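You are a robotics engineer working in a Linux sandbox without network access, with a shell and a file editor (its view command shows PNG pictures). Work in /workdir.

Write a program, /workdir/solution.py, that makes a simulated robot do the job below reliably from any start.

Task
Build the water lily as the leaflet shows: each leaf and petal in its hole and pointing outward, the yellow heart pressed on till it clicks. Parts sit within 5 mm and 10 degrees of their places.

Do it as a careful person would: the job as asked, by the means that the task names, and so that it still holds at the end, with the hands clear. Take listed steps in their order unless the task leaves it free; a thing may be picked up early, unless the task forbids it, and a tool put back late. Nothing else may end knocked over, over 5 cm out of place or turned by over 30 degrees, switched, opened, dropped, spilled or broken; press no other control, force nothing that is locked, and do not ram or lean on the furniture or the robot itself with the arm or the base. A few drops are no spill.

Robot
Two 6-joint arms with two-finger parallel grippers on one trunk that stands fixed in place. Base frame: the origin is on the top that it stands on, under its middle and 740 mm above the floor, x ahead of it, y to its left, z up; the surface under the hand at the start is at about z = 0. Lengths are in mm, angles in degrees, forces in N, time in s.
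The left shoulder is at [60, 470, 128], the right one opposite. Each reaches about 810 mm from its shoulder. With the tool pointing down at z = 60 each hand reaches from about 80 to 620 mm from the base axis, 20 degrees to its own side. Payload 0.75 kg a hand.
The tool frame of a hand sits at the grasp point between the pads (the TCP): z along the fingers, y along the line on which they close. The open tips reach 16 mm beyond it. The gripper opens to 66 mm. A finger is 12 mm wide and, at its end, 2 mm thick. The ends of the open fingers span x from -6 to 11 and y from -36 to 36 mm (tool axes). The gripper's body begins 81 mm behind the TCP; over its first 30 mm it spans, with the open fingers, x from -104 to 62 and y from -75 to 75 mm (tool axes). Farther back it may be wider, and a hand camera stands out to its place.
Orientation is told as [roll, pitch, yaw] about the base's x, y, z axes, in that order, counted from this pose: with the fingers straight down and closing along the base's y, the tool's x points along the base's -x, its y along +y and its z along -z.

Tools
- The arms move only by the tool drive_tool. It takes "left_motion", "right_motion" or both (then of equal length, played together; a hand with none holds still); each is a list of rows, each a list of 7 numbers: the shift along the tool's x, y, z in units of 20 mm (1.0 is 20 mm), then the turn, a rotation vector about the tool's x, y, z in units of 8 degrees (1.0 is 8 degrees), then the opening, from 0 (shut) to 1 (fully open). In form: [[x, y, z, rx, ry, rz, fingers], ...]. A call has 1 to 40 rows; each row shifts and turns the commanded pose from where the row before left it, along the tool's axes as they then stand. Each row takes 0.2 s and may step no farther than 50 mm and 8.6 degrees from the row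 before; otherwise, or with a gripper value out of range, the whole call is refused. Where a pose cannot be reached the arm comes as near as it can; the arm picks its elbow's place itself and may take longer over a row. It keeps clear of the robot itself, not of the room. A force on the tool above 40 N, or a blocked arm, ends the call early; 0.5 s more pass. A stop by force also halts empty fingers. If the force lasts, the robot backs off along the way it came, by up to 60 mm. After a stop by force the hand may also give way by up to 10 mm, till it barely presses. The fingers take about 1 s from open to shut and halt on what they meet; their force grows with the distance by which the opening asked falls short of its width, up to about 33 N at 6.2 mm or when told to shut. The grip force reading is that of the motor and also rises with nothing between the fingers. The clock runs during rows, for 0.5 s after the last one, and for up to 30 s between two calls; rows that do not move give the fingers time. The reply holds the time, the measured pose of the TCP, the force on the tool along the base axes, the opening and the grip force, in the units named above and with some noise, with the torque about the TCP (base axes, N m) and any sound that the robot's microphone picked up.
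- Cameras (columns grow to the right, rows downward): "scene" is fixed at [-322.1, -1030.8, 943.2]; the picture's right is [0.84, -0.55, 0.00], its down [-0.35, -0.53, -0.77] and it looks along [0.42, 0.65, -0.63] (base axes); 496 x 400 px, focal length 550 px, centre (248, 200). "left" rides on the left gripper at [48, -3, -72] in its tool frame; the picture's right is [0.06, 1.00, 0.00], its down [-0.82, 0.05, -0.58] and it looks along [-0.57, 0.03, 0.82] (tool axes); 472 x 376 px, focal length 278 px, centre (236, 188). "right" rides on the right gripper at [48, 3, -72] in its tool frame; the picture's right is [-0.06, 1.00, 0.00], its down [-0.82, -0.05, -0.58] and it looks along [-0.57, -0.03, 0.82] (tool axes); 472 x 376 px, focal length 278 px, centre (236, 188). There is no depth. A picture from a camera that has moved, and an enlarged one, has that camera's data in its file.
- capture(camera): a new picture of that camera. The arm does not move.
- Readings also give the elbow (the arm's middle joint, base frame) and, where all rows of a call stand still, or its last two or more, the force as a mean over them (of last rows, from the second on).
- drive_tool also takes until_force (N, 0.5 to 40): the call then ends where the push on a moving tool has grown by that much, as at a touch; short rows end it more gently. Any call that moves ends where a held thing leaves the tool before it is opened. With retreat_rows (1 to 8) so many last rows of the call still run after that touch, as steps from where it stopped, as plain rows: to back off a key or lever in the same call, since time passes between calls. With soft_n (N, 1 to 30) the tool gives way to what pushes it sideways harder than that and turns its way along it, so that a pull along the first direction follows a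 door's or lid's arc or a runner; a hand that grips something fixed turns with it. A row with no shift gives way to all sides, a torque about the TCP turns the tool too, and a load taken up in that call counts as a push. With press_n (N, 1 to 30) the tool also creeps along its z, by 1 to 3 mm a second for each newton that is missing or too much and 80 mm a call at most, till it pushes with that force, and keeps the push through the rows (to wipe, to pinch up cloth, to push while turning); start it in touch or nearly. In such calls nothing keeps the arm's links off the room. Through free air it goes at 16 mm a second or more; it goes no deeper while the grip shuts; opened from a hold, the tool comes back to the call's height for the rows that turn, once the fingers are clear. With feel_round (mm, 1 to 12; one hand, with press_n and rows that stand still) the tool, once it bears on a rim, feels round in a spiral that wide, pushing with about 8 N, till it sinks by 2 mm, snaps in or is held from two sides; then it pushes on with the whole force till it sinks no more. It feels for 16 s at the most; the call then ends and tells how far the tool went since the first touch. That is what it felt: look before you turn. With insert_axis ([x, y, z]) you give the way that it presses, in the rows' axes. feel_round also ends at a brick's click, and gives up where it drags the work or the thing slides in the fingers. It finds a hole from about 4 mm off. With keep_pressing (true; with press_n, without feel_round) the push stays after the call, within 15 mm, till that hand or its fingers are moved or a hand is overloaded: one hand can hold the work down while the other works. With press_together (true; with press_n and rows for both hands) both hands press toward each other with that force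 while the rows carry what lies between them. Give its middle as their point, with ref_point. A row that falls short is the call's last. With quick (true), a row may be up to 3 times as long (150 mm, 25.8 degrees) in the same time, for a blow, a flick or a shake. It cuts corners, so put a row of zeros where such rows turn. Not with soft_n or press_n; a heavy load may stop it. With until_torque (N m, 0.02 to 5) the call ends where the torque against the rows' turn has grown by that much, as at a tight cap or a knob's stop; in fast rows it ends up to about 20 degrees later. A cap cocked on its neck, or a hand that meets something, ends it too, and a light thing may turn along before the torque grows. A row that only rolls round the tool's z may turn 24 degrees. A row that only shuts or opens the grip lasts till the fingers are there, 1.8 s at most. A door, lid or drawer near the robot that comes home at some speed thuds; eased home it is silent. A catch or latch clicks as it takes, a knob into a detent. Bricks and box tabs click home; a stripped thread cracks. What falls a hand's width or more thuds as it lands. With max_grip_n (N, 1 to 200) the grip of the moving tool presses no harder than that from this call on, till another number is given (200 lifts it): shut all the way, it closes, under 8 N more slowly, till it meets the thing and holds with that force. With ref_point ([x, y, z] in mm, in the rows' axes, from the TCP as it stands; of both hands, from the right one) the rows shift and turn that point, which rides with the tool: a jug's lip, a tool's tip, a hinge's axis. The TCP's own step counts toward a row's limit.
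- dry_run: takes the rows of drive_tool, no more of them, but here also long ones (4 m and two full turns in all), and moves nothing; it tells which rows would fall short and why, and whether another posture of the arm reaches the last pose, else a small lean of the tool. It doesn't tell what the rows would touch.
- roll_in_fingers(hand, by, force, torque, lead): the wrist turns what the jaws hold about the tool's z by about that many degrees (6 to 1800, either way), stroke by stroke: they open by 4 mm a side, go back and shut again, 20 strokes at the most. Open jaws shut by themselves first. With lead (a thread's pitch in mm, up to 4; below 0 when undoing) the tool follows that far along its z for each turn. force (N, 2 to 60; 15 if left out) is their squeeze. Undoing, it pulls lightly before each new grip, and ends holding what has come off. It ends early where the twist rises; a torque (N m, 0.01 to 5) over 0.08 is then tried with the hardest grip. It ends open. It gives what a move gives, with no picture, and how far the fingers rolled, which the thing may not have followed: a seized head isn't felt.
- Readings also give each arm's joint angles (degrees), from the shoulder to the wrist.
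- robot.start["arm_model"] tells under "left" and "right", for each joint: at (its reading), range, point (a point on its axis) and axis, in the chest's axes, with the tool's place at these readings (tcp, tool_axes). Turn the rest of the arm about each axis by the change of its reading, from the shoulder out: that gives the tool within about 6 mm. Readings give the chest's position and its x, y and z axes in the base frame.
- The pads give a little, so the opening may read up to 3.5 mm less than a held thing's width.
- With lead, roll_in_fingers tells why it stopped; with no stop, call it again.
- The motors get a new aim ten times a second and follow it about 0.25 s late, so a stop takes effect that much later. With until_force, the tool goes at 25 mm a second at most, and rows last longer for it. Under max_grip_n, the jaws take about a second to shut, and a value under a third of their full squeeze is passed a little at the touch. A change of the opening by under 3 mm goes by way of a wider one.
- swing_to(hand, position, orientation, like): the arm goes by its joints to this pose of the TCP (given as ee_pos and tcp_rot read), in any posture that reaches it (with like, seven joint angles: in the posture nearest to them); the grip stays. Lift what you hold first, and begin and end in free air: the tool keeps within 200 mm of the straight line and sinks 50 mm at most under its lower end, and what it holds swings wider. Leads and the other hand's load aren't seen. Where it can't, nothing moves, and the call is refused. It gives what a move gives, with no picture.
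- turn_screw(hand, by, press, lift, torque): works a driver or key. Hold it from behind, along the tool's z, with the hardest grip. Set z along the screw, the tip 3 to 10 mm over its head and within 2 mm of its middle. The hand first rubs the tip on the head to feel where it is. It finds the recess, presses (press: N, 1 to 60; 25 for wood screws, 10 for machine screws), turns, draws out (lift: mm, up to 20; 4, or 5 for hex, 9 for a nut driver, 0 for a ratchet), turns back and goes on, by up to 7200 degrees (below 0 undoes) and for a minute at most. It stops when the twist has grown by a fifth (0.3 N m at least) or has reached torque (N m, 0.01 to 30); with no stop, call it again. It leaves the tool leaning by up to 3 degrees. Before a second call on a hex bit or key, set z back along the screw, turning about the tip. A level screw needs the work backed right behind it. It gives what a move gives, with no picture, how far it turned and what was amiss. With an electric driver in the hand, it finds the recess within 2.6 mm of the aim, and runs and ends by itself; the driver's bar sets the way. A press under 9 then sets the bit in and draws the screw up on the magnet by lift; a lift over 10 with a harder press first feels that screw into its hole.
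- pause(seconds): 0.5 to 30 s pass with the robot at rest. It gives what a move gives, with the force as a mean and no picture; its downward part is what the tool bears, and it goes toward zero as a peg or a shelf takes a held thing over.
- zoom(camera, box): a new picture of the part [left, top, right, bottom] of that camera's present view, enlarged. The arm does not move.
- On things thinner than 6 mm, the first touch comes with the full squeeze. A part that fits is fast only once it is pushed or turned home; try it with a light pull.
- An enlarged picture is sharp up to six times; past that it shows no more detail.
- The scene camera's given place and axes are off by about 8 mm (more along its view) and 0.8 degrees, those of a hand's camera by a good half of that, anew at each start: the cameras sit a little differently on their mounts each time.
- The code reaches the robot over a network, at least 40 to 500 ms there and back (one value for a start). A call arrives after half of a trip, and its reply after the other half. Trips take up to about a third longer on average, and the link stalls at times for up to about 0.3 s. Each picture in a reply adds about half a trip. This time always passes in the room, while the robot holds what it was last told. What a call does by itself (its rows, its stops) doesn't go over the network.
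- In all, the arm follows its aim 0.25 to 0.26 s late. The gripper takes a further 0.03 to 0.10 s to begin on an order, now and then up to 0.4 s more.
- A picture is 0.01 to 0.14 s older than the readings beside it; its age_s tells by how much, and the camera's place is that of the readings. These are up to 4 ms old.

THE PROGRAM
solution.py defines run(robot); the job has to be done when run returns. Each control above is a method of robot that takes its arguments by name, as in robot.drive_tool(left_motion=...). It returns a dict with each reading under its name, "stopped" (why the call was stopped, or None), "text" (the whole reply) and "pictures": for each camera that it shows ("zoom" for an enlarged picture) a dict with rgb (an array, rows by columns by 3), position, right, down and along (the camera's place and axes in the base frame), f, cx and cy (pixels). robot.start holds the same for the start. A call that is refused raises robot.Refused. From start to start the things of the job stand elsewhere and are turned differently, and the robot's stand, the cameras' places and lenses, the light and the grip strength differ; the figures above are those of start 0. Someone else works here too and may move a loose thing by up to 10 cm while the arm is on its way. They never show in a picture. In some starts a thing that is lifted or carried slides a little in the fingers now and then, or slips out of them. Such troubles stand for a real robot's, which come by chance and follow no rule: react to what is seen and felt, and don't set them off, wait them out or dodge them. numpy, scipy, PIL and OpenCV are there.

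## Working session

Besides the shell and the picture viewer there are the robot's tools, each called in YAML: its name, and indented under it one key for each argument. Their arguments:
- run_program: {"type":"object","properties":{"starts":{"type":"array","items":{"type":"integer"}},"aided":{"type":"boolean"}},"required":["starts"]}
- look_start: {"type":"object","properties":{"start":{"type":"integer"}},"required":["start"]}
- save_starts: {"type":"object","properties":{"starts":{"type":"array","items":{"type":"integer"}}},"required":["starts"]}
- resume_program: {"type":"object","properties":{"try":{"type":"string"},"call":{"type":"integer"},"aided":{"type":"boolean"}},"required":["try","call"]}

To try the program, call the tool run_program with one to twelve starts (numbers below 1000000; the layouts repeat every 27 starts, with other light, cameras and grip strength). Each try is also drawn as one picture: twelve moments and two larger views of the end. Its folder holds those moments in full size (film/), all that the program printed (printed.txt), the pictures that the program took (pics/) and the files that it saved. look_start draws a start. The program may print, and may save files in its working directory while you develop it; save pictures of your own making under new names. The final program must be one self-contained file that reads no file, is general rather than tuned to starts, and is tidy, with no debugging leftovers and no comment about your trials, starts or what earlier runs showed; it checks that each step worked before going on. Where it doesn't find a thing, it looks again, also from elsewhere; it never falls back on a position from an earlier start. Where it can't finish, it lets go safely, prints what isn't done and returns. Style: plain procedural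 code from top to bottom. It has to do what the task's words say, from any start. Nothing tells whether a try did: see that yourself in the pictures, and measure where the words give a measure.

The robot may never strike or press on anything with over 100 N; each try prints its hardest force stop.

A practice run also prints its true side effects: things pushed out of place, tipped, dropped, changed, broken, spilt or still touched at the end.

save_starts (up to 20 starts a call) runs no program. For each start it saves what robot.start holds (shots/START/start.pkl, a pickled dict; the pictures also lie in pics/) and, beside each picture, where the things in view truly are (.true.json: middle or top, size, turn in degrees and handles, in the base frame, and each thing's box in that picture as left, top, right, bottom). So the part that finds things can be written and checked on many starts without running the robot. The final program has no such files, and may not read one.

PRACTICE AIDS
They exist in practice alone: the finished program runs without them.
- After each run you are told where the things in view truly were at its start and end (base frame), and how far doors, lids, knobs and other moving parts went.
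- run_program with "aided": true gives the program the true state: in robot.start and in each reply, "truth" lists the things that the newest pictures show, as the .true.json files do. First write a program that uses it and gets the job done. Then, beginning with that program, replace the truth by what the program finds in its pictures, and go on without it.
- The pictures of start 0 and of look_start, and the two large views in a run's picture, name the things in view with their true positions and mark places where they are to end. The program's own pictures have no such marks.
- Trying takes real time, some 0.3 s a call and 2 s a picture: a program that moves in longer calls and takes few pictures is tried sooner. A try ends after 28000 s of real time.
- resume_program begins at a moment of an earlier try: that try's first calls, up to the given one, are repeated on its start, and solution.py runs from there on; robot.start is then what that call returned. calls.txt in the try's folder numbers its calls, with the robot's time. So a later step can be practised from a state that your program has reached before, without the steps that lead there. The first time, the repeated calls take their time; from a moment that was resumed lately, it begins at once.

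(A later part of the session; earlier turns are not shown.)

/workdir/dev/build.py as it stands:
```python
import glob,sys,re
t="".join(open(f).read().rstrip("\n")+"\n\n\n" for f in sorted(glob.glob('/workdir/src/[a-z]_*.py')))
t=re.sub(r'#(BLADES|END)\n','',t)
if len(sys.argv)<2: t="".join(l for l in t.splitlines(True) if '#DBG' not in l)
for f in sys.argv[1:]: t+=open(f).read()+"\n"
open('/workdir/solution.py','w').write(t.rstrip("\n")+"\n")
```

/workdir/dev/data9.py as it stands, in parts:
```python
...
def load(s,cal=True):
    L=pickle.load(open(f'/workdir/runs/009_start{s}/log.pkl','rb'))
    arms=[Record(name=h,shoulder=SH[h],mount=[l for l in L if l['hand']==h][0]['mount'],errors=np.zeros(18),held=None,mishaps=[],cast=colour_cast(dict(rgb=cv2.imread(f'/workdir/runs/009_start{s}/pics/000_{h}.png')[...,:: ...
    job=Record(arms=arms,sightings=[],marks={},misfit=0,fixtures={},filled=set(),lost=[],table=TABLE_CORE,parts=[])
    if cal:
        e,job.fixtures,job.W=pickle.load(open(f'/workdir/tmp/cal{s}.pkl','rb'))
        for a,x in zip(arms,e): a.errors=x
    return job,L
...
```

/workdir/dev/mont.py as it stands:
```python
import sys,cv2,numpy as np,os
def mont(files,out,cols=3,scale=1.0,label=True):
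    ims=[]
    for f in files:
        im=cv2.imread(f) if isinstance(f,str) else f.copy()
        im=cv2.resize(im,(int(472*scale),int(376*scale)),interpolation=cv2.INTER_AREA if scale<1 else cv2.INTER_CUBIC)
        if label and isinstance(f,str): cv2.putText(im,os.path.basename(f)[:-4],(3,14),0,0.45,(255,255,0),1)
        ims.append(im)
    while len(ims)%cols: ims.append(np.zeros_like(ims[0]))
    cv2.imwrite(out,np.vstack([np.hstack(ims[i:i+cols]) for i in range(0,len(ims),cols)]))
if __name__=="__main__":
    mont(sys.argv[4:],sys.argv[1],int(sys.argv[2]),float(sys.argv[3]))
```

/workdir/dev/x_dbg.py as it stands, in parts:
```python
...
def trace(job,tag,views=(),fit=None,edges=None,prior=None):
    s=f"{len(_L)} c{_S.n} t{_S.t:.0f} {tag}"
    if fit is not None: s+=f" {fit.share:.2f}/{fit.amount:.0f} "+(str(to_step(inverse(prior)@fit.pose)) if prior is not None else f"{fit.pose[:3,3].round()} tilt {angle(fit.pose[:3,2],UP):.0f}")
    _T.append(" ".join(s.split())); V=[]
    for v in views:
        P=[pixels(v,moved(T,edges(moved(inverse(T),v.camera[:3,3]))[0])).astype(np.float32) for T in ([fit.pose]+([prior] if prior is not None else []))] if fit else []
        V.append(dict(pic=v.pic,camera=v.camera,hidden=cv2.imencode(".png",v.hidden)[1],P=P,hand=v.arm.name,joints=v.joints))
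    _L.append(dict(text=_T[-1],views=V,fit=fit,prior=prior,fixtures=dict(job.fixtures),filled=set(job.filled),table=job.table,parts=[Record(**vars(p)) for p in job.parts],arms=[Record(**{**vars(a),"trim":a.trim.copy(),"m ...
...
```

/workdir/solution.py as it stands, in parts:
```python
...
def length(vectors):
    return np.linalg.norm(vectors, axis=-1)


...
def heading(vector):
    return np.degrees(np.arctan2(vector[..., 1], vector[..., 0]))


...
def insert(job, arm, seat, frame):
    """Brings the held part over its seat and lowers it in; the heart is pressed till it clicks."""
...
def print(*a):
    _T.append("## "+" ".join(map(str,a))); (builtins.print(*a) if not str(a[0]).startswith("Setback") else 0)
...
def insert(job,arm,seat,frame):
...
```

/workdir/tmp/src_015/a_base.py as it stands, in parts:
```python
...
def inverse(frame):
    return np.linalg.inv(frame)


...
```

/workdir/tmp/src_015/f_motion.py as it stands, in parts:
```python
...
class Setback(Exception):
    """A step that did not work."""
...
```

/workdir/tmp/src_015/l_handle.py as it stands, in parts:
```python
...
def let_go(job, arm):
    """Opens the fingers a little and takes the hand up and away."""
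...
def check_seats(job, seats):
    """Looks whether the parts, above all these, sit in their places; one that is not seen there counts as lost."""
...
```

run_program:
  starts: [4,21,2,9,18,22,1,7,3,16]

```text
start 4: the program ran to its end; ended at 1368 s after 629 calls; force stops 0; side effects: none; picture: runs/015_start4/film.png
truly, at the start (base frame, mm): lily pad middle [375.0, 144.0, 23.0], turned 99.0 degrees; lily leaf middle [427.0, -352.0, 5.0], turned -6.0 degrees; lily leaf middle [438.0, -151.0, 13.0], turned 7.0 degrees; lily leaf middle [264.0, -381.0, 5.0], turned 120.0 degrees; large petal middle [412.0, 475.0, 11.0], turned 93.0 degrees; large petal middle [66.0, 338.0, 3.0], turned 100.0 degrees; large petal middle [273.0, 282.0, 18.0], turned 72.0 degrees; large petal middle [309.0, 371.0, 11.0], turned 149.0 degrees; large petal middle [417.0, -9.0, 3.0], turned 103.0 degrees; small petal middle [182.0, 177.0, 4.0], turned 24.0 degrees; small petal middle [458.0, -60.0, 4.0], turned 46.0 degrees; small petal middle [229.0, -55.0, 8.0], turned -166.0 degrees; small petal middle [175.0, -291.0, 4.0], turned 75.0 degrees; small petal middle [300.0, -66.0, 9.0], turned 30.0 degrees; lily heart middle [435.0, 543.0, 18.0], turned 166.0 degrees; leaf board middle [345.0, -195.0, 12.0], turned -90.0 degrees
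truly, at the end (base frame, mm): lily pad middle [375.0, 144.0, 23.0], turned 100.0 degrees; lily leaf middle [310.0, 77.0, 20.0], turned 136.0 degrees; lily leaf middle [291.0, 185.0, 20.0], turned 64.0 degrees; lily leaf middle [467.0, 160.0, 20.0], turned -80.0 degrees; large petal middle [340.0, 211.0, 28.0], turned 28.0 degrees; large petal middle [443.0, 111.0, 28.0], turned -116.0 degrees; large petal middle [427.0, 198.0, 28.0], turned -44.0 degrees; large petal middle [301.0, 131.0, 28.0], turned 100.0 degrees; large petal middle [364.0, 70.0, 28.0], turned 172.0 degrees; small petal middle [347.0, 114.0, 48.0], turned 136.0 degrees; small petal middle [338.0, 162.0, 48.0], turned 64.0 degrees; small petal middle [395.0, 108.0, 48.0], turned -152.0 degrees; small petal middle [381.0, 185.0, 48.0], turned -7.0 degrees; small petal middle [415.0, 151.0, 48.0], turned -80.0 degrees; lily heart middle [375.0, 144.0, 51.0], turned 172.0 degrees; petal board middle [345.0, 375.0, 12.0], turned -90.0 degrees
The water lily is built.

start 21: the program ran to its end; ended at 1598 s after 718 calls; force stops 0; side effects: none; picture: runs/015_start21/film.png
truly, at the start (base frame, mm): lily pad middle [352.0, 150.0, 23.0], turned 96.0 degrees; lily leaf middle [252.0, -288.0, 5.0], turned -34.0 degrees; lily leaf middle [122.0, -19.0, 5.0], turned -61.0 degrees; lily leaf middle [383.0, 20.0, 19.0], turned 88.0 degrees; large petal middle [427.0, 391.0, 14.0], turned 96.0 degrees; large petal middle [187.0, 385.0, 3.0], turned 177.0 degrees; large petal middle [388.0, 309.0, 3.0], turned 0.0 degrees; large petal middle [202.0, 485.0, 3.0], turned -122.0 degrees; small petal middle [214.0, 14.0, 9.0], turned 110.0 degrees; small petal middle [185.0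, 139.0, 4.0], turned 17.0 degrees; small petal middle [293.0, -64.0, 12.0], turned 6.0 degrees; small petal middle [389.0, -250.0, 4.0], turned -109.0 degrees; small petal middle [273.0, 53.0, 12.0], turned -96.0 degrees; lily heart middle [256.0, 280.0, 18.0], turned -99.0 degrees; leaf board middle [336.0, -91.0, 12.0], turned -89.0 degrees; lily leaflet middle [625.0, 161.0, 133.0], turned -91.0 degrees
truly, at the end (base frame, mm): lily pad middle [367.0, 136.0, 23.0], turned 97.0 degrees; lily leaf middle [285.0, 181.0, 20.0], turned 61.0 degrees; lily leaf middle [298.0, 73.0, 20.0], turned 133.0 degrees; lily leaf middle [459.0, 147.0, 20.0], turned -83.0 degrees; large petal middle [292.0, 127.0, 28.0], turned 97.0 degrees; large petal middle [352.0, 62.0, 28.0], turned 169.0 degrees; large petal middle [422.0, 187.0, 28.0], turned -47.0 degrees; large petal middle [335.0, 204.0, 28.0], turned 25.0 degrees; large petal middle [432.0, 99.0, 28.0], turned -119.0 degrees; small petal middle [337.0, 108.0, 48.0], turned 133.0 degrees; small petal middle [384.0, 99.0, 48.0], turned -155.0 degrees; small petal middle [331.0, 156.0, 48.0], turned 61.0 degrees; small petal middle [375.0, 176.0, 48.0], turned -10.0 degrees; small petal middle [407.0, 141.0, 48.0], turned -82.0 degrees; lily heart middle [367.0, 136.0, 51.0], turned 130.0 degrees; petal board middle [378.0, 517.0, 12.0], turned -97.0 degrees
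The water lily is built.

start 2: the program ran to its end; ended at 1254 s after 570 calls; force stops 0; side effects: none; picture: runs/015_start2/film.png
truly, at the start (base frame, mm): lily pad middle [193.0, 40.0, 23.0], turned -178.0 degrees; lily leaf middle [255.0, -85.0, 10.0], turned -20.0 degrees; lily leaf middle [80.0, -103.0, 5.0], turned 32.0 degrees; lily leaf middle [409.0, 61.0, 5.0], turned 144.0 degrees; large petal middle [266.0, 440.0, 11.0], turned 96.0 degrees; large petal middle [313.0, 220.0, 3.0], turned 102.0 degrees; large petal middle [400.0, 321.0, 14.0], turned -41.0 degrees; large petal middle [404.0, 412.0, 8.0], turned -84.0 degrees; large petal middle [166.0, 172.0, 3.0], turned -98.0 degrees; small petal middle [450.0, -88.0, 4.0], turned -67.0 degrees; small petal middle [298.0, -322.0, 9.0], turned -157.0 degrees; small petal middle [446.0, -290.0, 4.0], turned -115.0 degrees; small petal middle [176.0, -198.0, 8.0], turned -13.0 degrees; small petal middle [334.0, -297.0, 20.0], turned 96.0 degrees; lily heart middle [350.0, 144.0, 18.0], turned -18.0 degrees; leaf board middle [295.0, -195.0, 12.0], turned -90.0 degrees
truly, at the end (base frame, mm): lily pad middle [194.0, 36.0, 23.0], turned -177.0 degrees; lily leaf middle [252.0, -37.0, 20.0], turned -142.0 degrees; lily leaf middle [143.0, -42.0, 20.0], turned 147.0 degrees; lily leaf middle [190.0, 129.0, 20.0], turned 3.0 degrees; large petal middle [266.0, 16.0, 28.0], turned -105.0 degrees; large petal middle [123.0, 9.0, 28.0], turned 111.0 degrees; large petal middle [235.0, 98.0, 28.0], turned -33.0 degrees; large petal middle [197.0, -39.0, 28.0], turned -177.0 degrees; large petal middle [147.0, 95.0, 28.0], turned 39.0 degrees; small petal middle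 [171.0, 2.0, 48.0], turned 146.0 degrees; small petal middle [154.0, 47.0, 48.0], turned 74.0 degrees; small petal middle [219.0, 3.0, 48.0], turned -142.0 degrees; small petal middle [232.0, 50.0, 48.0], turned -69.0 degrees; small petal middle [192.0, 77.0, 48.0], turned 3.0 degrees; lily heart middle [194.0, 36.0, 51.0], turned 144.0 degrees; petal board middle [295.0, 375.0, 12.0], turned -90.0 degrees
The water lily is built.

start 9: the program ran to its end; ended at 1780 s after 760 calls; force stops 0; side effects: none; picture: runs/015_start9/film.png
truly, at the start (base frame, mm): lily pad middle [305.0, 140.0, 23.0], turned -89.0 degrees; lily leaf middle [163.0, 179.0, 5.0], turned 27.0 degrees; lily leaf middle [344.0, -259.0, 10.0], turned 149.0 degrees; lily leaf middle [317.0, -155.0, 24.0], turned 8.0 degrees; large petal middle [183.0, 376.0, 8.0], turned 101.0 degrees; large petal middle [117.0, 293.0, 3.0], turned 56.0 degrees; large petal middle [389.0, 287.0, 7.0], turned 51.0 degrees; small petal middle [265.0, -33.0, 8.0], turned 171.0 degrees; small petal middle [380.0, -18.0, 9.0], turned -40.0 degrees; small petal middle [192.0, 38.0, 4.0], turned -148.0 degrees; small petal middle [281.0, -324.0, 4.0], turned -74.0 degrees; small petal middle [163.0, -236.0, 8.0], turned -113.0 degrees; lily heart middle [416.0, 57.0, 18.0], turned 177.0 degrees; leaf board middle [295.0, -145.0, 12.0], turned -90.0 degrees; lily leaflet middle [574.0, 26.0, 133.0], turned -93.0 degrees; petal board middle [295.0, 425.0, 12.0], turned -90.0 degrees
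truly, at the end (base frame, mm): lily pad middle [310.0, 134.0, 23.0], turned -89.0 degrees; lily leaf middle [384.0, 190.0, 20.0], turned -53.0 degrees; lily leaf middle [217.0, 132.0, 20.0], turned 91.0 degrees; lily leaf middle [386.0, 81.0, 20.0], turned -125.0 degrees; large petal middle [331.0, 206.0, 28.0], turned -17.0 degrees; large petal middle [248.0, 177.0, 28.0], turned 55.0 degrees; large petal middle [385.0, 136.0, 28.0], turned -89.0 degrees; large petal middle [250.0, 88.0, 28.0], turned 127.0 degrees; large petal middle [335.0, 63.0, 28.0], turned -161.0 degrees; small petal middle [343.0, 111.0, 48.0], turned -125.0 degrees; small petal middle [342.0, 159.0, 48.0], turned -53.0 degrees; small petal middle [269.0, 133.0, 48.0], turned 91.0 degrees; small petal middle [298.0, 95.0, 48.0], turned 163.0 degrees; small petal middle [296.0, 173.0, 48.0], turned 20.0 degrees; lily heart middle [310.0, 134.0, 51.0], turned 167.0 degrees; petal board middle [295.0, 425.0, 12.0], turned -90.0 degrees
The water lily is built.

start 18: the program ran to its end; ended at 1666 s after 705 calls; force stops 0; side effects: none; picture: runs/015_start18/film.png
truly, at the start (base frame, mm): lily pad middle [329.0, 229.0, 23.0], turned -90.0 degrees; lily leaf middle [187.0, 282.0, 5.0], turned 61.0 degrees; lily leaf middle [128.0, -38.0, 5.0], turned -78.0 degrees; lily leaf middle [449.0, -125.0, 10.0], turned -59.0 degrees; large petal middle [474.0, 564.0, 8.0], turned -107.0 degrees; large petal middle [301.0, 391.0, 11.0], turned 38.0 degrees; large petal middle [559.0, 457.0, 3.0], turned -4.0 degrees; large petal middle [109.0, 591.0, 3.0], turned 116.0 degrees; large petal middle [184.0, 382.0, 3.0], turned -163.0 degrees; small petal middle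 [172.0, 210.0, 4.0], turned 14.0 degrees; small petal middle [172.0, 93.0, 4.0], turned 32.0 degrees; small petal middle [179.0, -229.0, 4.0], turned 93.0 degrees; small petal middle [380.0, -251.0, 4.0], turned 11.0 degrees; small petal middle [328.0, -253.0, 4.0], turned -84.0 degrees; lily heart middle [346.0, 507.0, 26.0], turned -87.0 degrees; leaf board middle [350.0, -95.0, 12.0], turned -88.0 degrees
truly, at the end (base frame, mm): lily pad middle [336.0, 225.0, 23.0], turned -90.0 degrees; lily leaf middle [412.0, 170.0, 20.0], turned -126.0 degrees; lily leaf middle [243.0, 225.0, 20.0], turned 90.0 degrees; lily leaf middle [412.0, 280.0, 20.0], turned -54.0 degrees; large petal middle [411.0, 225.0, 28.0], turned -90.0 degrees; large petal middle [359.0, 154.0, 28.0], turned -162.0 degrees; large petal middle [275.0, 181.0, 28.0], turned 126.0 degrees; large petal middle [360.0, 297.0, 28.0], turned -18.0 degrees; large petal middle [275.0, 270.0, 28.0], turned 54.0 degrees; small petal middle [369.0, 249.0, 48.0], turned -55.0 degrees; small petal middle [295.0, 225.0, 48.0], turned 90.0 degrees; small petal middle [323.0, 264.0, 48.0], turned 18.0 degrees; small petal middle [369.0, 201.0, 48.0], turned -126.0 degrees; small petal middle [323.0, 186.0, 48.0], turned 162.0 degrees; lily heart middle [336.0, 225.0, 51.0], turned -125.0 degrees; petal board middle [345.0, 475.0, 12.0], turned -90.0 degrees
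The water lily is built.

start 22: the program ran to its end; ended at 1584 s after 648 calls; force stops 0; side effects: none; picture: runs/015_start22/film.png
truly, at the start (base frame, mm): lily pad middle [383.0, 116.0, 23.0], turned -176.0 degrees; lily leaf middle [192.0, -322.0, 5.0], turned -23.0 degrees; lily leaf middle [248.0, 92.0, 5.0], turned 0.0 degrees; lily leaf middle [184.0, -77.0, 5.0], turned -25.0 degrees; large petal middle [145.0, 158.0, 3.0], turned 96.0 degrees; large petal middle [90.0, 323.0, 3.0], turned 73.0 degrees; large petal middle [183.0, -4.0, 3.0], turned -101.0 degrees; large petal middle [381.0, 393.0, 18.0], turned 43.0 degrees; large petal middle [241.0, 510.0, 3.0], turned 92.0 degrees; small petal middle [491.0, -104.0, 4.0], turned -163.0 degrees; small petal middle [470.0, -232.0, 6.0], turned 178.0 degrees; small petal middle [326.0, -151.0, 12.0], turned -26.0 degrees; small petal middle [281.0, -70.0, 8.0], turned 101.0 degrees; lily heart middle [414.0, 509.0, 18.0], turned -14.0 degrees; leaf board middle [345.0, -195.0, 12.0], turned -90.0 degrees; lily leaflet middle [623.0, 100.0, 133.0], turned -89.0 degrees
truly, at the end (base frame, mm): lily pad middle [382.0, 117.0, 23.0], turned -174.0 degrees; lily leaf middle [444.0, 47.0, 20.0], turned -138.0 degrees; lily leaf middle [335.0, 36.0, 20.0], turned 150.0 degrees; lily leaf middle [372.0, 209.0, 20.0], turned 6.0 degrees; large petal middle [455.0, 100.0, 28.0], turned -102.0 degrees; large petal middle [420.0, 181.0, 28.0], turned -30.0 degrees; large petal middle [390.0, 42.0, 28.0], turned -174.0 degrees; large petal middle [313.0, 86.0, 28.0], turned 114.0 degrees; large petal middle [332.0, 172.0, 28.0], turned 42.0 degrees; small petal middle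 [342.0, 125.0, 48.0], turned 78.0 degrees; small petal middle [410.0, 86.0, 48.0], turned -138.0 degrees; small petal middle [420.0, 133.0, 48.0], turned -66.0 degrees; small petal middle [361.0, 81.0, 48.0], turned 150.0 degrees; small petal middle [378.0, 157.0, 48.0], turned 6.0 degrees; lily heart middle [382.0, 117.0, 51.0], turned -138.0 degrees; petal board middle [345.0, 375.0, 12.0], turned -90.0 degrees
The water lily is built.

start 1: the program ran to its end; ended at 1864 s after 744 calls; force stops 0; side effects: none; picture: runs/015_start1/film.png
truly, at the start (base frame, mm): lily pad middle [357.0, 111.0, 23.0], turned -82.0 degrees; lily leaf middle [437.0, -47.0, 5.0], turned 133.0 degrees; lily leaf middle [457.0, -174.0, 8.0], turned 160.0 degrees; lily leaf middle [128.0, -224.0, 5.0], turned -79.0 degrees; large petal middle [273.0, 381.0, 18.0], turned 80.0 degrees; large petal middle [205.0, 195.0, 3.0], turned 92.0 degrees; large petal middle [442.0, 271.0, 7.0], turned 26.0 degrees; large petal middle [413.0, 412.0, 11.0], turned -142.0 degrees; large petal middle [349.0, 254.0, 8.0], turned -136.0 degrees; small petal middle [363.0, -88.0, 19.0], turned 164.0 degrees; small petal middle [204.0, -52.0, 4.0], turned 165.0 degrees; small petal middle [436.0, -332.0, 9.0], turned 158.0 degrees; small petal middle [315.0, -395.0, 4.0], turned 144.0 degrees; small petal middle [201.0, -129.0, 4.0], turned -178.0 degrees; lily heart middle [143.0, 303.0, 18.0], turned 132.0 degrees; leaf board middle [345.0, -195.0, 12.0], turned -90.0 degrees
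truly, at the end (base frame, mm): lily pad middle [358.0, 112.0, 23.0], turned -82.0 degrees; lily leaf middle [441.0, 69.0, 20.0], turned -118.0 degrees; lily leaf middle [266.0, 99.0, 20.0], turned 98.0 degrees; lily leaf middle [425.0, 177.0, 20.0], turned -46.0 degrees; large petal middle [433.0, 123.0, 28.0], turned -82.0 degrees; large petal middle [392.0, 45.0, 28.0], turned -154.0 degrees; large petal middle [291.0, 147.0, 28.0], turned 62.0 degrees; large petal middle [371.0, 187.0, 28.0], turned -10.0 degrees; large petal middle [304.0, 60.0, 28.0], turned 134.0 degrees; small petal middle [388.0, 141.0, 48.0], turned -46.0 degrees; small petal middle [395.0, 93.0, 48.0], turned -118.0 degrees; small petal middle [318.0, 107.0, 48.0], turned 99.0 degrees; small petal middle [340.0, 149.0, 48.0], turned 26.0 degrees; small petal middle [351.0, 72.0, 48.0], turned 171.0 degrees; lily heart middle [358.0, 112.0, 51.0], turned 170.0 degrees; petal board middle [341.0, 374.0, 12.0], turned -89.0 degrees
The water lily is built.

start 7: the program ran to its end; ended at 1733 s after 730 calls; force stops 0; side effects: none; picture: runs/015_start7/film.png
truly, at the start (base frame, mm): lily pad middle [324.0, 43.0, 23.0], turned -7.0 degrees; lily leaf middle [447.0, -142.0, 5.0], turned -100.0 degrees; lily leaf middle [355.0, -281.0, 20.0], turned -32.0 degrees; lily leaf middle [447.0, -326.0, 9.0], turned -81.0 degrees; large petal middle [443.0, 333.0, 7.0], turned 126.0 degrees; large petal middle [213.0, 471.0, 3.0], turned 56.0 degrees; large petal middle [148.0, 51.0, 3.0], turned 150.0 degrees; large petal middle [474.0, 245.0, 8.0], turned -105.0 degrees; small petal middle [201.0, -92.0, 4.0], turned -129.0 degrees; small petal middle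 [213.0, -388.0, 8.0], turned -112.0 degrees; small petal middle [361.0, -121.0, 4.0], turned 4.0 degrees; small petal middle [270.0, -319.0, 21.0], turned 95.0 degrees; small petal middle [379.0, -430.0, 8.0], turned 36.0 degrees; lily heart middle [151.0, 189.0, 18.0], turned -113.0 degrees; leaf board middle [345.0, -295.0, 12.0], turned -90.0 degrees; petal board middle [345.0, 275.0, 12.0], turned -90.0 degrees
truly, at the end (base frame, mm): lily pad middle [325.0, 42.0, 23.0], turned -5.0 degrees; lily leaf middle [317.0, -51.0, 20.0], turned 175.0 degrees; lily leaf middle [386.0, 112.0, 20.0], turned -41.0 degrees; lily leaf middle [277.0, 122.0, 20.0], turned 31.0 degrees; large petal middle [364.0, -23.0, 28.0], turned -149.0 degrees; large petal middle [276.0, -15.0, 28.0], turned 139.0 degrees; large petal middle [398.0, 59.0, 28.0], turned -77.0 degrees; large petal middle [332.0, 117.0, 28.0], turned -5.0 degrees; large petal middle [256.0, 71.0, 28.0], turned 67.0 degrees; small petal middle [363.0, 26.0, 48.0], turned -113.0 degrees; small petal middle [304.0, 77.0, 48.0], turned 31.0 degrees; small petal middle [285.0, 32.0, 48.0], turned 103.0 degrees; small petal middle [321.0, 1.0, 48.0], turned 175.0 degrees; small petal middle [352.0, 73.0, 48.0], turned -41.0 degrees; lily heart middle [325.0, 42.0, 51.0], turned -107.0 degrees; leaf board middle [345.0, -295.0, 12.0], turned -90.0 degrees
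The water lily is built.

start 3: the program ran to its end; ended at 2777 s after 1069 calls; force stops 0; side effects: none; picture: runs/015_start3/film.png
truly, at the start (base frame, mm): lily pad middle [414.0, 31.0, 23.0], turned 85.0 degrees; lily leaf middle [261.0, 76.0, 5.0], turned -31.0 degrees; lily leaf middle [291.0, -181.0, 13.0], turned -177.0 degrees; lily leaf middle [112.0, -285.0, 5.0], turned -99.0 degrees; large petal middle [263.0, 503.0, 8.0], turned 68.0 degrees; large petal middle [156.0, 200.0, 3.0], turned 92.0 degrees; large petal middle [452.0, 321.0, 11.0], turned 177.0 degrees; large petal middle [420.0, 511.0, 8.0], turned 36.0 degrees; large petal middle [117.0, 288.0, 3.0], turned 72.0 degrees; small petal middle [320.0, 173.0, 4.0], turned -62.0 degrees; small petal middle [200.0, -212.0, 12.0], turned -179.0 degrees; small petal middle [277.0, -374.0, 4.0], turned 105.0 degrees; small petal middle [448.0, -134.0, 8.0], turned 123.0 degrees; small petal middle [163.0, -51.0, 4.0], turned 67.0 degrees; lily heart middle [305.0, 380.0, 26.0], turned 41.0 degrees; leaf board middle [345.0, -195.0, 12.0], turned -90.0 degrees
truly, at the end (base frame, mm): lily pad middle [405.0, 43.0, 23.0], turned 82.0 degrees; lily leaf middle [497.0, 29.0, 20.0], turned -98.0 degrees; lily leaf middle [322.0, -1.0, 20.0], turned 118.0 degrees; lily leaf middle [338.0, 108.0, 20.0], turned 46.0 degrees; large petal middle [471.0, 78.0, 28.0], turned -62.0 degrees; large petal middle [392.0, 117.0, 28.0], turned 10.0 degrees; large petal middle [458.0, -10.0, 28.0], turned -134.0 degrees; large petal middle [330.0, 53.0, 28.0], turned 82.0 degrees; large petal middle [371.0, -25.0, 28.0], turned 154.0 degrees; small petal middle [445.0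, 37.0, 48.0], turned -98.0 degrees; small petal middle [369.0, 23.0, 48.0], turned 118.0 degrees; small petal middle [411.0, 2.0, 48.0], turned -171.0 degrees; small petal middle [422.0, 79.0, 48.0], turned -26.0 degrees; small petal middle [375.0, 71.0, 48.0], turned 46.0 degrees; lily heart middle [405.0, 43.0, 51.0], turned -39.0 degrees; petal board middle [354.0, 382.0, 12.0], turned -89.0 degrees
The water lily is built.

start 16: the program ran to its end; ended at 2009 s after 794 calls; force stops 0; side effects: none; picture: runs/015_start16/film.png
truly, at the start (base frame, mm): lily pad middle [188.0, 104.0, 23.0], turned -79.0 degrees; lily leaf middle [271.0, -83.0, 13.0], turned -171.0 degrees; lily leaf middle [384.0, -124.0, 13.0], turned -22.0 degrees; lily leaf middle [-3.0, -136.0, 5.0], turned 107.0 degrees; large petal middle [410.0, 338.0, 8.0], turned -112.0 degrees; large petal middle [396.0, 265.0, 3.0], turned -79.0 degrees; large petal middle [124.0, 240.0, 3.0], turned -158.0 degrees; large petal middle [404.0, 469.0, 8.0], turned -66.0 degrees; large petal middle [367.0, 590.0, 3.0], turned -78.0 degrees; small petal middle [346.0, -239.0, 17.0], turned 142.0 degrees; small petal middle [374.0, 29.0, 4.0], turned 35.0 degrees; small petal middle [217.0, -167.0, 21.0], turned 119.0 degrees; small petal middle [277.0, -265.0, 16.0], turned -75.0 degrees; small petal middle [365.0, -321.0, 4.0], turned -85.0 degrees; lily heart middle [316.0, 508.0, 26.0], turned -96.0 degrees; leaf board middle [295.0, -145.0, 12.0], turned -90.0 degrees
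truly, at the end (base frame, mm): lily pad middle [188.0, 106.0, 23.0], turned -79.0 degrees; lily leaf middle [273.0, 67.0, 20.0], turned -115.0 degrees; lily leaf middle [97.0, 88.0, 20.0], turned 101.0 degrees; lily leaf middle [252.0, 174.0, 20.0], turned -43.0 degrees; large petal middle [120.0, 138.0, 28.0], turned 65.0 degrees; large petal middle [262.0, 121.0, 28.0], turned -79.0 degrees; large petal middle [137.0, 51.0, 28.0], turned 137.0 degrees; large petal middle [197.0, 181.0, 28.0], turned -7.0 degrees; large petal middle [225.0, 40.0, 28.0], turned -151.0 degrees; small petal middle [148.0, 98.0, 48.0], turned 101.0 degrees; small petal middle [184.0, 65.0, 48.0], turned 174.0 degrees; small petal middle [217.0, 136.0, 48.0], turned -43.0 degrees; small petal middle [226.0, 88.0, 48.0], turned -115.0 degrees; small petal middle [169.0, 142.0, 48.0], turned 29.0 degrees; lily heart middle [188.0, 106.0, 51.0], turned 25.0 degrees; petal board middle [295.0, 425.0, 12.0], turned -90.0 degrees
The water lily is built.
```

```bash
cd /workdir/runs; for s in 4 21 2 9 18 22 1 7 3 16; do echo "== $s  picks $(grep -c PICK 015_start$s/trace.txt) lay $(grep -c 'lay down' 015_start$s/trace.txt)"; grep -E "Setback|note|INJECT|EARLY|GONE|WAY OUT|real " 015_start$s/trace.txt | cut -c1-150; done
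```

```text
== 4  picks 19 lay 5
   c621 note: ['snap']
real 1952 cpu 167 sim 1368 calls 629
== 21  picks 21 lay 7
48 c139 t386 PICK small petal left [296. 44. 16.] tilt 146 cost 37.3 lean 176 x EARLY
219 c455 t1051 WAY OUT [ 8. 13. 3.]
   c710 note: ['snap']
real 2336 cpu 201 sim 1598 calls 718
== 2  picks 17 lay 3
59 c153 t390 PICK large petal left [139. 176. 11.] tilt 39 cost 2.0 lean 12 x EARLY
   c562 note: ['snap']
real 1679 cpu 130 sim 1254 calls 570
== 9  picks 24 lay 10
46 c122 t346 PICK heart left [407. 62. -1.] tilt 0 cost 0.7 lean 0 x EARLY
   c433 note: ['thud']
## Setback: the left arm stopped in row 38 (left hand): the held thing left the tool; the commanded pose is now the measured one.
   c752 note: ['snap']
real 2576 cpu 245 sim 1780 calls 760
== 18  picks 21 lay 6
152 c329 t828 WAY OUT [ 8. 13. 3.]
## Setback: a small petal is not seen where it was.
   c697 note: ['snap']
real 2221 cpu 190 sim 1666 calls 705
== 22  picks 19 lay 5
   c640 note: ['snap']
real 2170 cpu 168 sim 1584 calls 648
== 1  picks 25 lay 11
   c736 note: ['snap']
real 2419 cpu 232 sim 1864 calls 744
== 7  picks 22 lay 8
   c722 note: ['snap']
real 2272 cpu 202 sim 1733 calls 730
== 3  picks 26 lay 7
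136 c313 t813 INJECT drop large petal
## Setback: injected drop.
## Setback: a large petal is not seen where it was.
263 c571 t1373 INJECT drop small petal
## Setback: injected drop.
## Setback: there was no small petal to pick up.
## Setback: there was no small petal to pick up.
## Setback: there was no small petal to pick up.
## Setback: the fingers did not get round a small petal.
## Setback: there was no small petal to pick up.
382 c1014 t2636 INJECT drop heart
## Setback: injected drop.
## Setback: injected short press.
   c1064 note: ['snap']
real 3578 cpu 447 sim 2777 calls 1069
== 16  picks 26 lay 7
133 c294 t741 INJECT drop large petal
## Setback: injected drop.
## Setback: the fingers did not get round a large petal.
## Setback: a large petal is not seen where it was.
249 c539 t1339 INJECT drop small petal
## Setback: injected drop.
338 c743 t1892 INJECT drop heart
## Setback: injected drop.
## Setback: injected short press.
   c789 note: ['snap']
real 2649 cpu 261 sim 2009 calls 794
```

View /workdir/runs/015_start21/film.png

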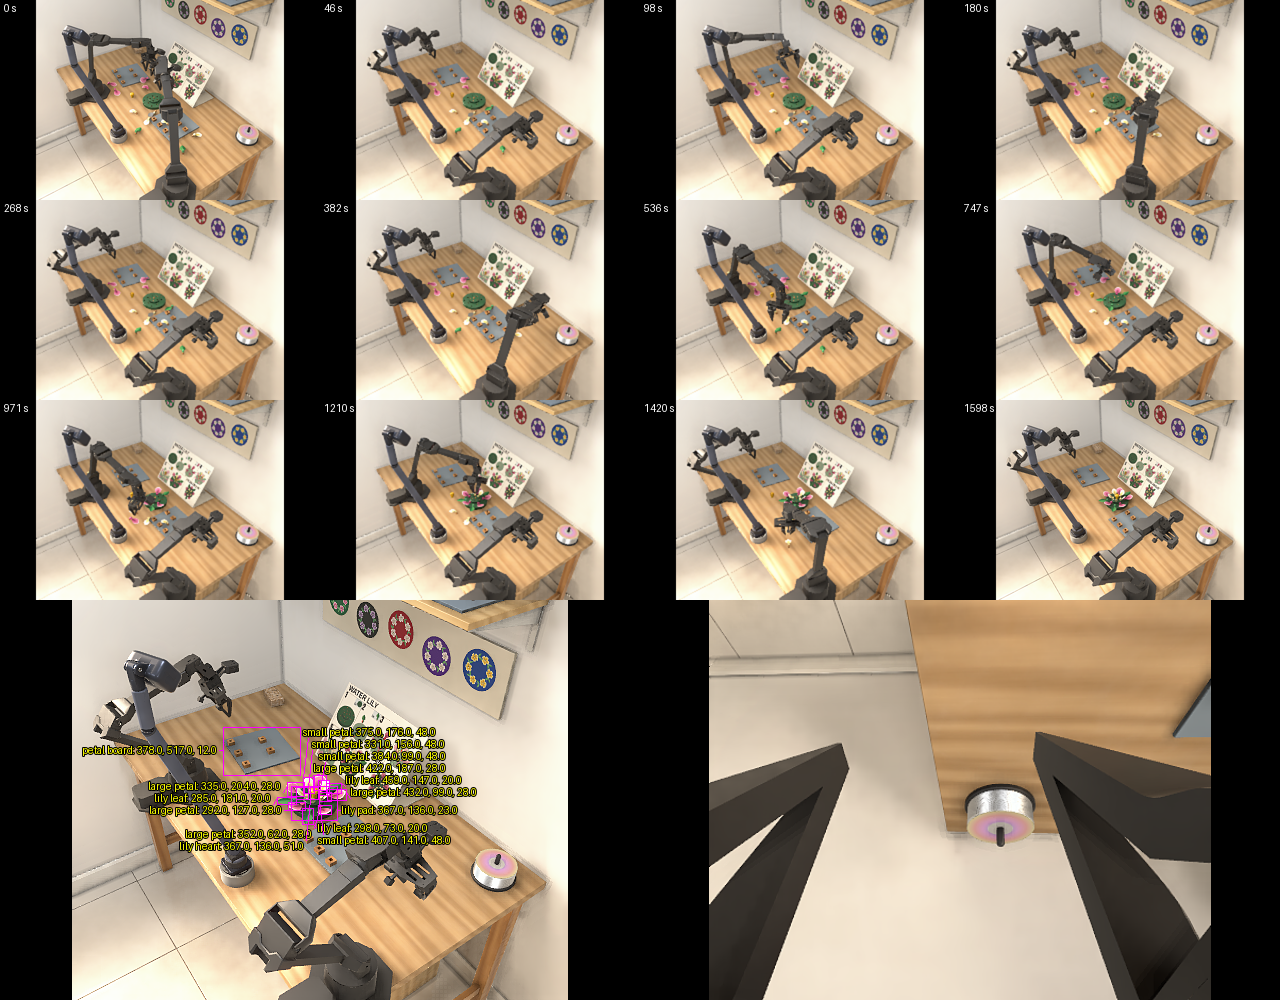

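```bash
cd /workdir/dev; cat common.py | head -40; cat > t6.py <<'E'
import sys,glob,pickle,numpy as np
sys.path.insert(0,'/workdir')
from solution import *
for run_ in sys.argv[1:]:
    L=[e for f in sorted(glob.glob(f'/workdir/runs/{run_}/log*.pkl')) for e in pickle.load(open(f,'rb'))]
    builtins.print("==",run_)
    last={}
    for e in L:
        for n,F in e['fixtures'].items():
            p=np.r_[F[:2,3],heading(F[:3,0])]
            if 'leaflet' in e['fixtures'] and n!='leaflet' and (n not in last or length(p-last[n])>2.5):
                builtins.print(n,p.round(1),e['text'][:60]); 
            if 'leaflet' in e['fixtures']: last[n]=p
E
python t6.py 015_start21 015_start9 015_start18 015_start3 015_start2
```

```text
import os
os.environ["OMP_NUM_THREADS"]=os.environ["OPENBLAS_NUM_THREADS"]="1"
import glob,pickle,sys,time,json
for _f in sorted(glob.glob('/workdir/src/[a-y]_*.py')): exec(compile(open(_f).read(),_f,'exec'))
from mont import mont
np.set_printoptions(precision=2,suppress=True,linewidth=200)
def cam_of(p):
    u,_,v=np.linalg.svd(np.array([p["right"],p["down"],p["along"]],float).T); return pose(u@v,p["position"])
def draw(view,items,scale=1):
    im=cv2.resize(np.clip(view.rgb[...,::-1],0,255).astype(np.uint8),None,fx=scale,fy=scale)
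    cs,_=cv2.findContours(cv2.resize(view.hidden,None,fx=scale,fy=scale),cv2.RETR_LIST,cv2.CHAIN_APPROX_SIMPLE); cv2.drawContours(im,cs,-1,(0,160,255),1)
    for (T,e),col in zip(items,[(255,0,0),(0,0,255),(255,255,0)]*20):
        P=e(moved(inverse(T),view.camera[:3,3]))[0] if callable(e) else e
        for u in (pixels(view,moved(T,P))+.5)*scale-.5: cv2.circle(im,(int(round(u[0])),int(round(u[1]))),1,col,-1)
    return im
SH={"left":np.array([60.,470,128]),"right":np.array([60.,-470,128])}
def qof(r,h): return np.delete(r[h+"_joint angles"],2)*([-1,1,1,-1,1,-1] if h=="left" else 1)
def rpose(r,h): return pose(turn("xyz",r[h+"_tcp_rot"])@DOWN,r[h+"_ee_pos"])
def mountfit(p,r,h):
    v=make_view(p,np.eye(4)); X=inverse(rpose(r,h))@cam_of(p); best=None; e=finger_edges(r[h+"_opening"])
    for dz in range(-12,13,4):
        T=shift(0,0,dz)@inverse(X); P,D,w=only(e,e[0][:,2]>-5)
        sc,sh=slide_over(v,moved(T,P)[None],(D@T[:3,:3].T)[None],w[None],1,14)
        f=fit_edges([v],shift(*sh[0])@T,lambda _:e,(3,3,2,2,1,1,.5),inverse(X),(5,5,5,.3,.3,.3))
        if best is None or f.share>best.share: best=f
    return inverse(best.pose)

def dec(p): return dict(p,rgb=cv2.imdecode(p['rgb'],1))
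== 015_start21
pad [356.2 143.3   5. ] 16 c74 t199 inspect large petal 0.96/74 [195. 405. 12.] tilt
leaf board [337.1 -97.9 -89.8] 16 c74 t199 inspect large petal 0.96/74 [195. 405. 12.] tilt
petal board [386.  511.  -98.1] 16 c74 t199 inspect large petal 0.96/74 [195. 405. 12.] tilt
pad [358.5 142.9   4.2] 85 c207 t532 seated 0 0.96/59 [-0.1 0.3 -0.6 0.3 -0.3 -0. ]
pad [362.2 138.    5.7] 191 c401 t927 seated 6 0.95/48 [ 0.1 -0.2 1.1 0.2 -0.1 0.3]
pad [369.5 129.5   6.1] 301 c612 t1373 seated 12 0.96/36 [-0.1 -0.4 -0.2 1.3 0.2 0.1
== 015_start9
pad [ 295.7  145.  -178.7] 16 c65 t181 inspect large petal 0.96/75 [126. 281. 12.] tilt
petal board [281.9 429.9 -89.5] 16 c65 t181 inspect large petal 0.96/75 [126. 281. 12.] tilt
leaf board [ 287.1 -140.1  -89.6] 16 c65 t181 inspect large petal 0.96/75 [126. 281. 12.] tilt
pad [ 298.7  141.6 -178.7] 279 c602 t1453 seated 10 0.92/51 [-0.1 -0.6 0.8 1.9 0.1 0.2]
== 015_start18
pad [331.9 225.2 179.5] 16 c74 t221 inspect large petal 0.95/75 [181. 403. 12.] tilt
petal board [350.4 470.9 -90.5] 16 c74 t221 inspect large petal 0.95/75 [181. 403. 12.] tilt
leaf board [349.2 -99.  -88.4] 16 c74 t221 inspect large petal 0.95/75 [181. 403. 12.] tilt
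pad [335.3 223.6 178.8] 147 c321 t807 seated 5 0.98/51 [0. 0. 0.1 0.2 0.1 0. ]
pad [339.9 221.1 179.5] 290 c606 t1434 seated 9 0.94/51 [ 0. -0.2 0.5 1. 0.3 0.2]
== 015_start3
pad [420.7  30.7  -5.3] 16 c69 t196 inspect large petal 0.93/73 [187. 201. 13.] tilt
petal board [360.5 381.7 -89. ] 16 c69 t196 inspect large petal 0.93/73 [187. 201. 13.] tilt
leaf board [ 351.6 -195.3  -90. ] 16 c69 t196 inspect large petal 0.93/73 [187. 201. 13.] tilt
pad [411.9  41.8  -8.2] 347 c943 t2434 survey 23
== 015_start2
pad [190.1  39.9  92.2] 16 c75 t204 inspect large petal 0.95/74 [139. 176. 11.] tilt
leaf board [ 292.  -194.9  -90. ] 16 c75 t204 inspect large petal 0.95/74 [139. 176. 11.] tilt
petal board [292.6 375.2 -90. ] 16 c75 t204 inspect large petal 0.95/74 [139. 176. 11.] tilt
pad [190.4  37.   92.3] 156 c330 t745 seated 6 0.94/45 [-0.1 0. 0.1 0.2 -0. -0. ]
```

```bash
cd /workdir/runs; awk '$1>=176 && $1<=191' 015_start21/trace.txt | cut -c1-140; echo; awk '$1>=286 && $1<=301' 015_start21/trace.txt | cut -c1-140; echo;  awk '$1>=276 && $1<=290' 015_start18/trace.txt | cut -c1-140; echo; awk '$1>=265 && $1<=279' 015_start9/trace.txt | cut -c1-140; echo; awk '$1>=133 && $1<=147' 015_start18/trace.txt | cut -c1-140
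```

```text
176 c379 t890 check pad 0.90/71 [ 1. -1.9 0.2 0.1 -0. 0.5]
177 c382 t894 peg at [ 0.3 -0.3 16. ]
178 c383 t896 peg at [ 0.6 -0.9 12.2]
179 c384 t898 peg ends [ 1.2 -1.9 11.7] aim -1 False
180 c386 t900 check hold 0.80/28 [ 0. 0. 0. 0. -0.1 0.2]
181 c386 t900 check pad 0.89/71 [ 0.4 -0.8 -0.2 0.1 0. 0.3]
182 c389 t905 peg at [ 0. -0.6 15.7]
183 c390 t907 peg at [-1. -0.3 11.9]
184 c391 t909 peg ends [ 0. -2.6 11.8] aim -1 False
185 c393 t911 check hold 0.85/28 [-0.1 0. -0. 0. -0.1 0.1]
186 c393 t911 check pad 0.91/68 [ 1.3 -1.9 0.2 -0. -0.1 0.5]
187 c394 t913 peg at [ 0.4 0.1 15.9]
188 c395 t915 peg at [-0.3 -1.3 11.7]
189 c396 t917 peg ends [-0.4 -1.1 0.1] aim -1 False
190 c401 t927 pad after 0.90/204 [ 3.3 -4.7 0. -0.1 -0. 1.2]
191 c401 t927 seated 6 0.95/48 [ 0.1 -0.2 1.1 0.2 -0.1 0.3]

286 c588 t1332 check pad 0.77/57 [ 0.2 -0.2 0.3 -0. 0.1 -0.1]
287 c591 t1336 peg at [ 0. 0.6 14.7]
288 c592 t1338 peg at [ 1.6 -0.7 13. ]
289 c593 t1340 peg ends [ 3.3 -3.2 12.7] aim -1 False
290 c595 t1342 check hold 0.91/28 [-0. -0. 0. 0. -0. 0.1]
291 c595 t1342 check pad 0.75/60 [ 1.8 -2.9 0.3 0.1 0.1 0.2]
292 c598 t1347 peg at [ 0.5 0.2 16.2]
293 c599 t1349 peg at [ 0.8 -0.3 12.2]
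294 c600 t1351 peg ends [ 2.4 -2.9 11.7] aim -1 False
295 c602 t1353 check hold 0.85/28 [ 0. -0. -0. -0.1 -0. 0.1]
296 c602 t1353 check pad 0.78/61 [ 1.7 -2.7 -0.3 0.1 0.1 0.2]
297 c605 t1358 peg at [ 0. -0.2 15.1]
298 c606 t1360 peg at [ 0.3 -1.7 13. ]
299 c607 t1362 peg ends [ 0.4 -1.2 0.6] aim -1 False
300 c612 t1373 pad after 0.81/150 [ 6.2 -8.7 -0. -0.1 -0.4 0.6]
301 c612 t1373 seated 12 0.96/36 [-0.1 -0.4 -0.2 1.3 0.2 0.1]

276 c586 t1394 deliver seat 9 cost 1.0
277 c588 t1401 check hold 0.80/26 [-0. 0.1 0.1 -0.9 -0. 0. ]
278 c588 t1401 check pad 0.85/55 [-1.5 0.6 -0.5 -0. 0. 0.3]
279 c590 t1405 check hold 0.80/26 [-0.1 -0.2 0.2 -0.2 0.1 -0. ]
280 c590 t1405 check pad 0.68/44 [-0.7 0. 0.2 0. 0.1 -0. ]
281 c592 t1409 peg at [ 0. 0.3 16.4]
282 c593 t1411 peg at [ 0.8 -1.5 12.1]
283 c594 t1413 peg ends [ 2.7 -3.5 11.7] aim -1 False
284 c596 t1415 check hold 0.89/26 [ 0.3 -0.1 0.1 -0.6 -0.2 0.2]
285 c596 t1415 check pad 0.70/46 [-2. 2. 0.2 -0. -0.1 0.4]
286 c599 t1420 peg at [ 0.1 0.6 15.3]
287 c600 t1422 peg at [ 0.2 -0.6 10.5]
288 c601 t1425 peg ends [ 0.2 -0.9 -0.2] aim -1 False
289 c606 t1434 pad after 0.80/128 [-4.1 2.8 -0.1 0.2 0. 0.8]
290 c606 t1434 seated 9 0.94/51 [ 0. -0.2 0.5 1. 0.3 0.2]

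265 c574 t1398 PICK small petal left [128. 198. 9.] tilt 59 cost 2.9 lean 16 x
266 c577 t1406 check part 0.91/67 [ 0.2 0. -0.3 -0.2 -0.1 0.1]
267 c579 t1409 check part 0.89/65 [ 0.1 0.1 0.4 0.2 -0.1 -0.2]
268 c581 t1413 grasp miss [-0.1 0.3 -0. -0.1 -0. 0.1]
269 c585 t1419 check hold 0.89/25 [ 0.1 -0.2 0.3 -0.6 -0. -0.1]
270 c585 t1419 deliver seat 10 cost 1.0
271 c587 t1426 check hold 0.71/24 [ 0. -0. 0.2 -0.3 -0. 0. ]
272 c587 t1426 check pad 0.89/63 [-1.8 0.6 0. -0.2 0. 0.1]
273 c589 t1430 check hold 0.76/25 [-0.1 -0.2 0.1 -0.1 -0.1 -0. ]
274 c589 t1430 check pad 0.86/57 [ 0.4 0.4 0.2 -0.2 0. 0. ]
275 c595 t1439 peg at [ 0.2 -0.4 15.6]
276 c596 t1441 peg at [ 0.6 -1.2 11.9]
277 c597 t1443 peg ends [ 0.7 -1.4 0.5] aim -1 False
278 c602 t1453 pad after 0.79/147 [-2.4 4. 0.3 0.1 -0. 0. ]
279 c602 t1453 seated 10 0.92/51 [-0.1 -0.6 0.8 1.9 0.1 0.2]

133 c295 t761 deliver seat 5 cost 1.8
134 c297 t765 check hold 0.90/27 [-0. -0.1 0. -0.3 0. -0.1]
135 c297 t765 check pad 0.94/37 [-0.7 0.3 -0.3 0. -0.1 -0.2]
136 c299 t769 check hold 0.84/27 [-0. 0. -0.1 0.1 -0. 0. ]
137 c299 t769 check pad 0.92/72 [ 0.4 -0. 0.5 0.1 -0.1 -0.1]
138 c306 t780 peg at [-0.1 -0.1 15.8]
139 c307 t782 peg at [ 1.4 -1. 12.2]
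140 c308 t784 peg ends [ 4. -1.8 11.6] aim -1 False
141 c310 t786 check hold 0.82/27 [-0.1 -0.2 -0.1 -2.2 0.1 -0.1]
142 c310 t786 check pad 0.92/70 [-1.9 0.7 -0.2 -0. -0.1 -0.5]
143 c314 t792 peg at [-0. 0. 15.7]
144 c315 t794 peg at [ 1.1 -0.4 9. ]
145 c316 t797 peg ends [ 1. -0.3 0.1] aim -1 False
146 c321 t807 pad after 0.91/192 [-2.6 1.4 0.1 0. -0.1 -0.7]
147 c321 t807 seated 5 0.98/51 [0. 0. 0.1 0.2 0.1 0. ]
```

```bash
cd /workdir/dev; cat > x_press.py <<'E'
_I=Record(on=False)
_ins=insert
def insert(job,arm,seat,frame):
    if _I.on and arm.held.kind=="heart":
        _I.on=False; global go_straight; gs=go_straight; z0=(job.fixtures["pad"] @ frame @ inverse(arm.grasp))[2,3]
        def short(job,arm,tool,stride):
            if tool[2,3]<z0+4: raise Setback("injected short press")
            gs(job,arm,tool,stride)
        go_straight=short
        try: return _ins(job,arm,seat,frame)
        except Setback as s:
            go_straight=gs
            if "injected" not in str(s): raise
            trace(job,"INJECT short press"); let_go(job,arm); job.lost.pop(); job.filled.add(seat)
            job.clicked=True; check_seats(job,[seat]); job.clicked=False; job.checked=True
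        finally: go_straight=gs
    else: return _ins(job,arm,seat,frame)
_run2=run
def run(robot):
    _I.on=round(robot.start["left_ee_pos"][0]*10)%3==0
    _run2(robot)
E
python build.py x_dbg.py x_press.py; cd ..; python -c "import solution; print('ok')"; python -c "
print([27*k+l for k,l in zip(range(40,60),[0,5,6,8,10,11,12,13,14,15,17,19])])"
```

```text
ok
[1080, 1112, 1140, 1169, 1198, 1226, 1254, 1282, 1310, 1338, 1367, 1396]
```

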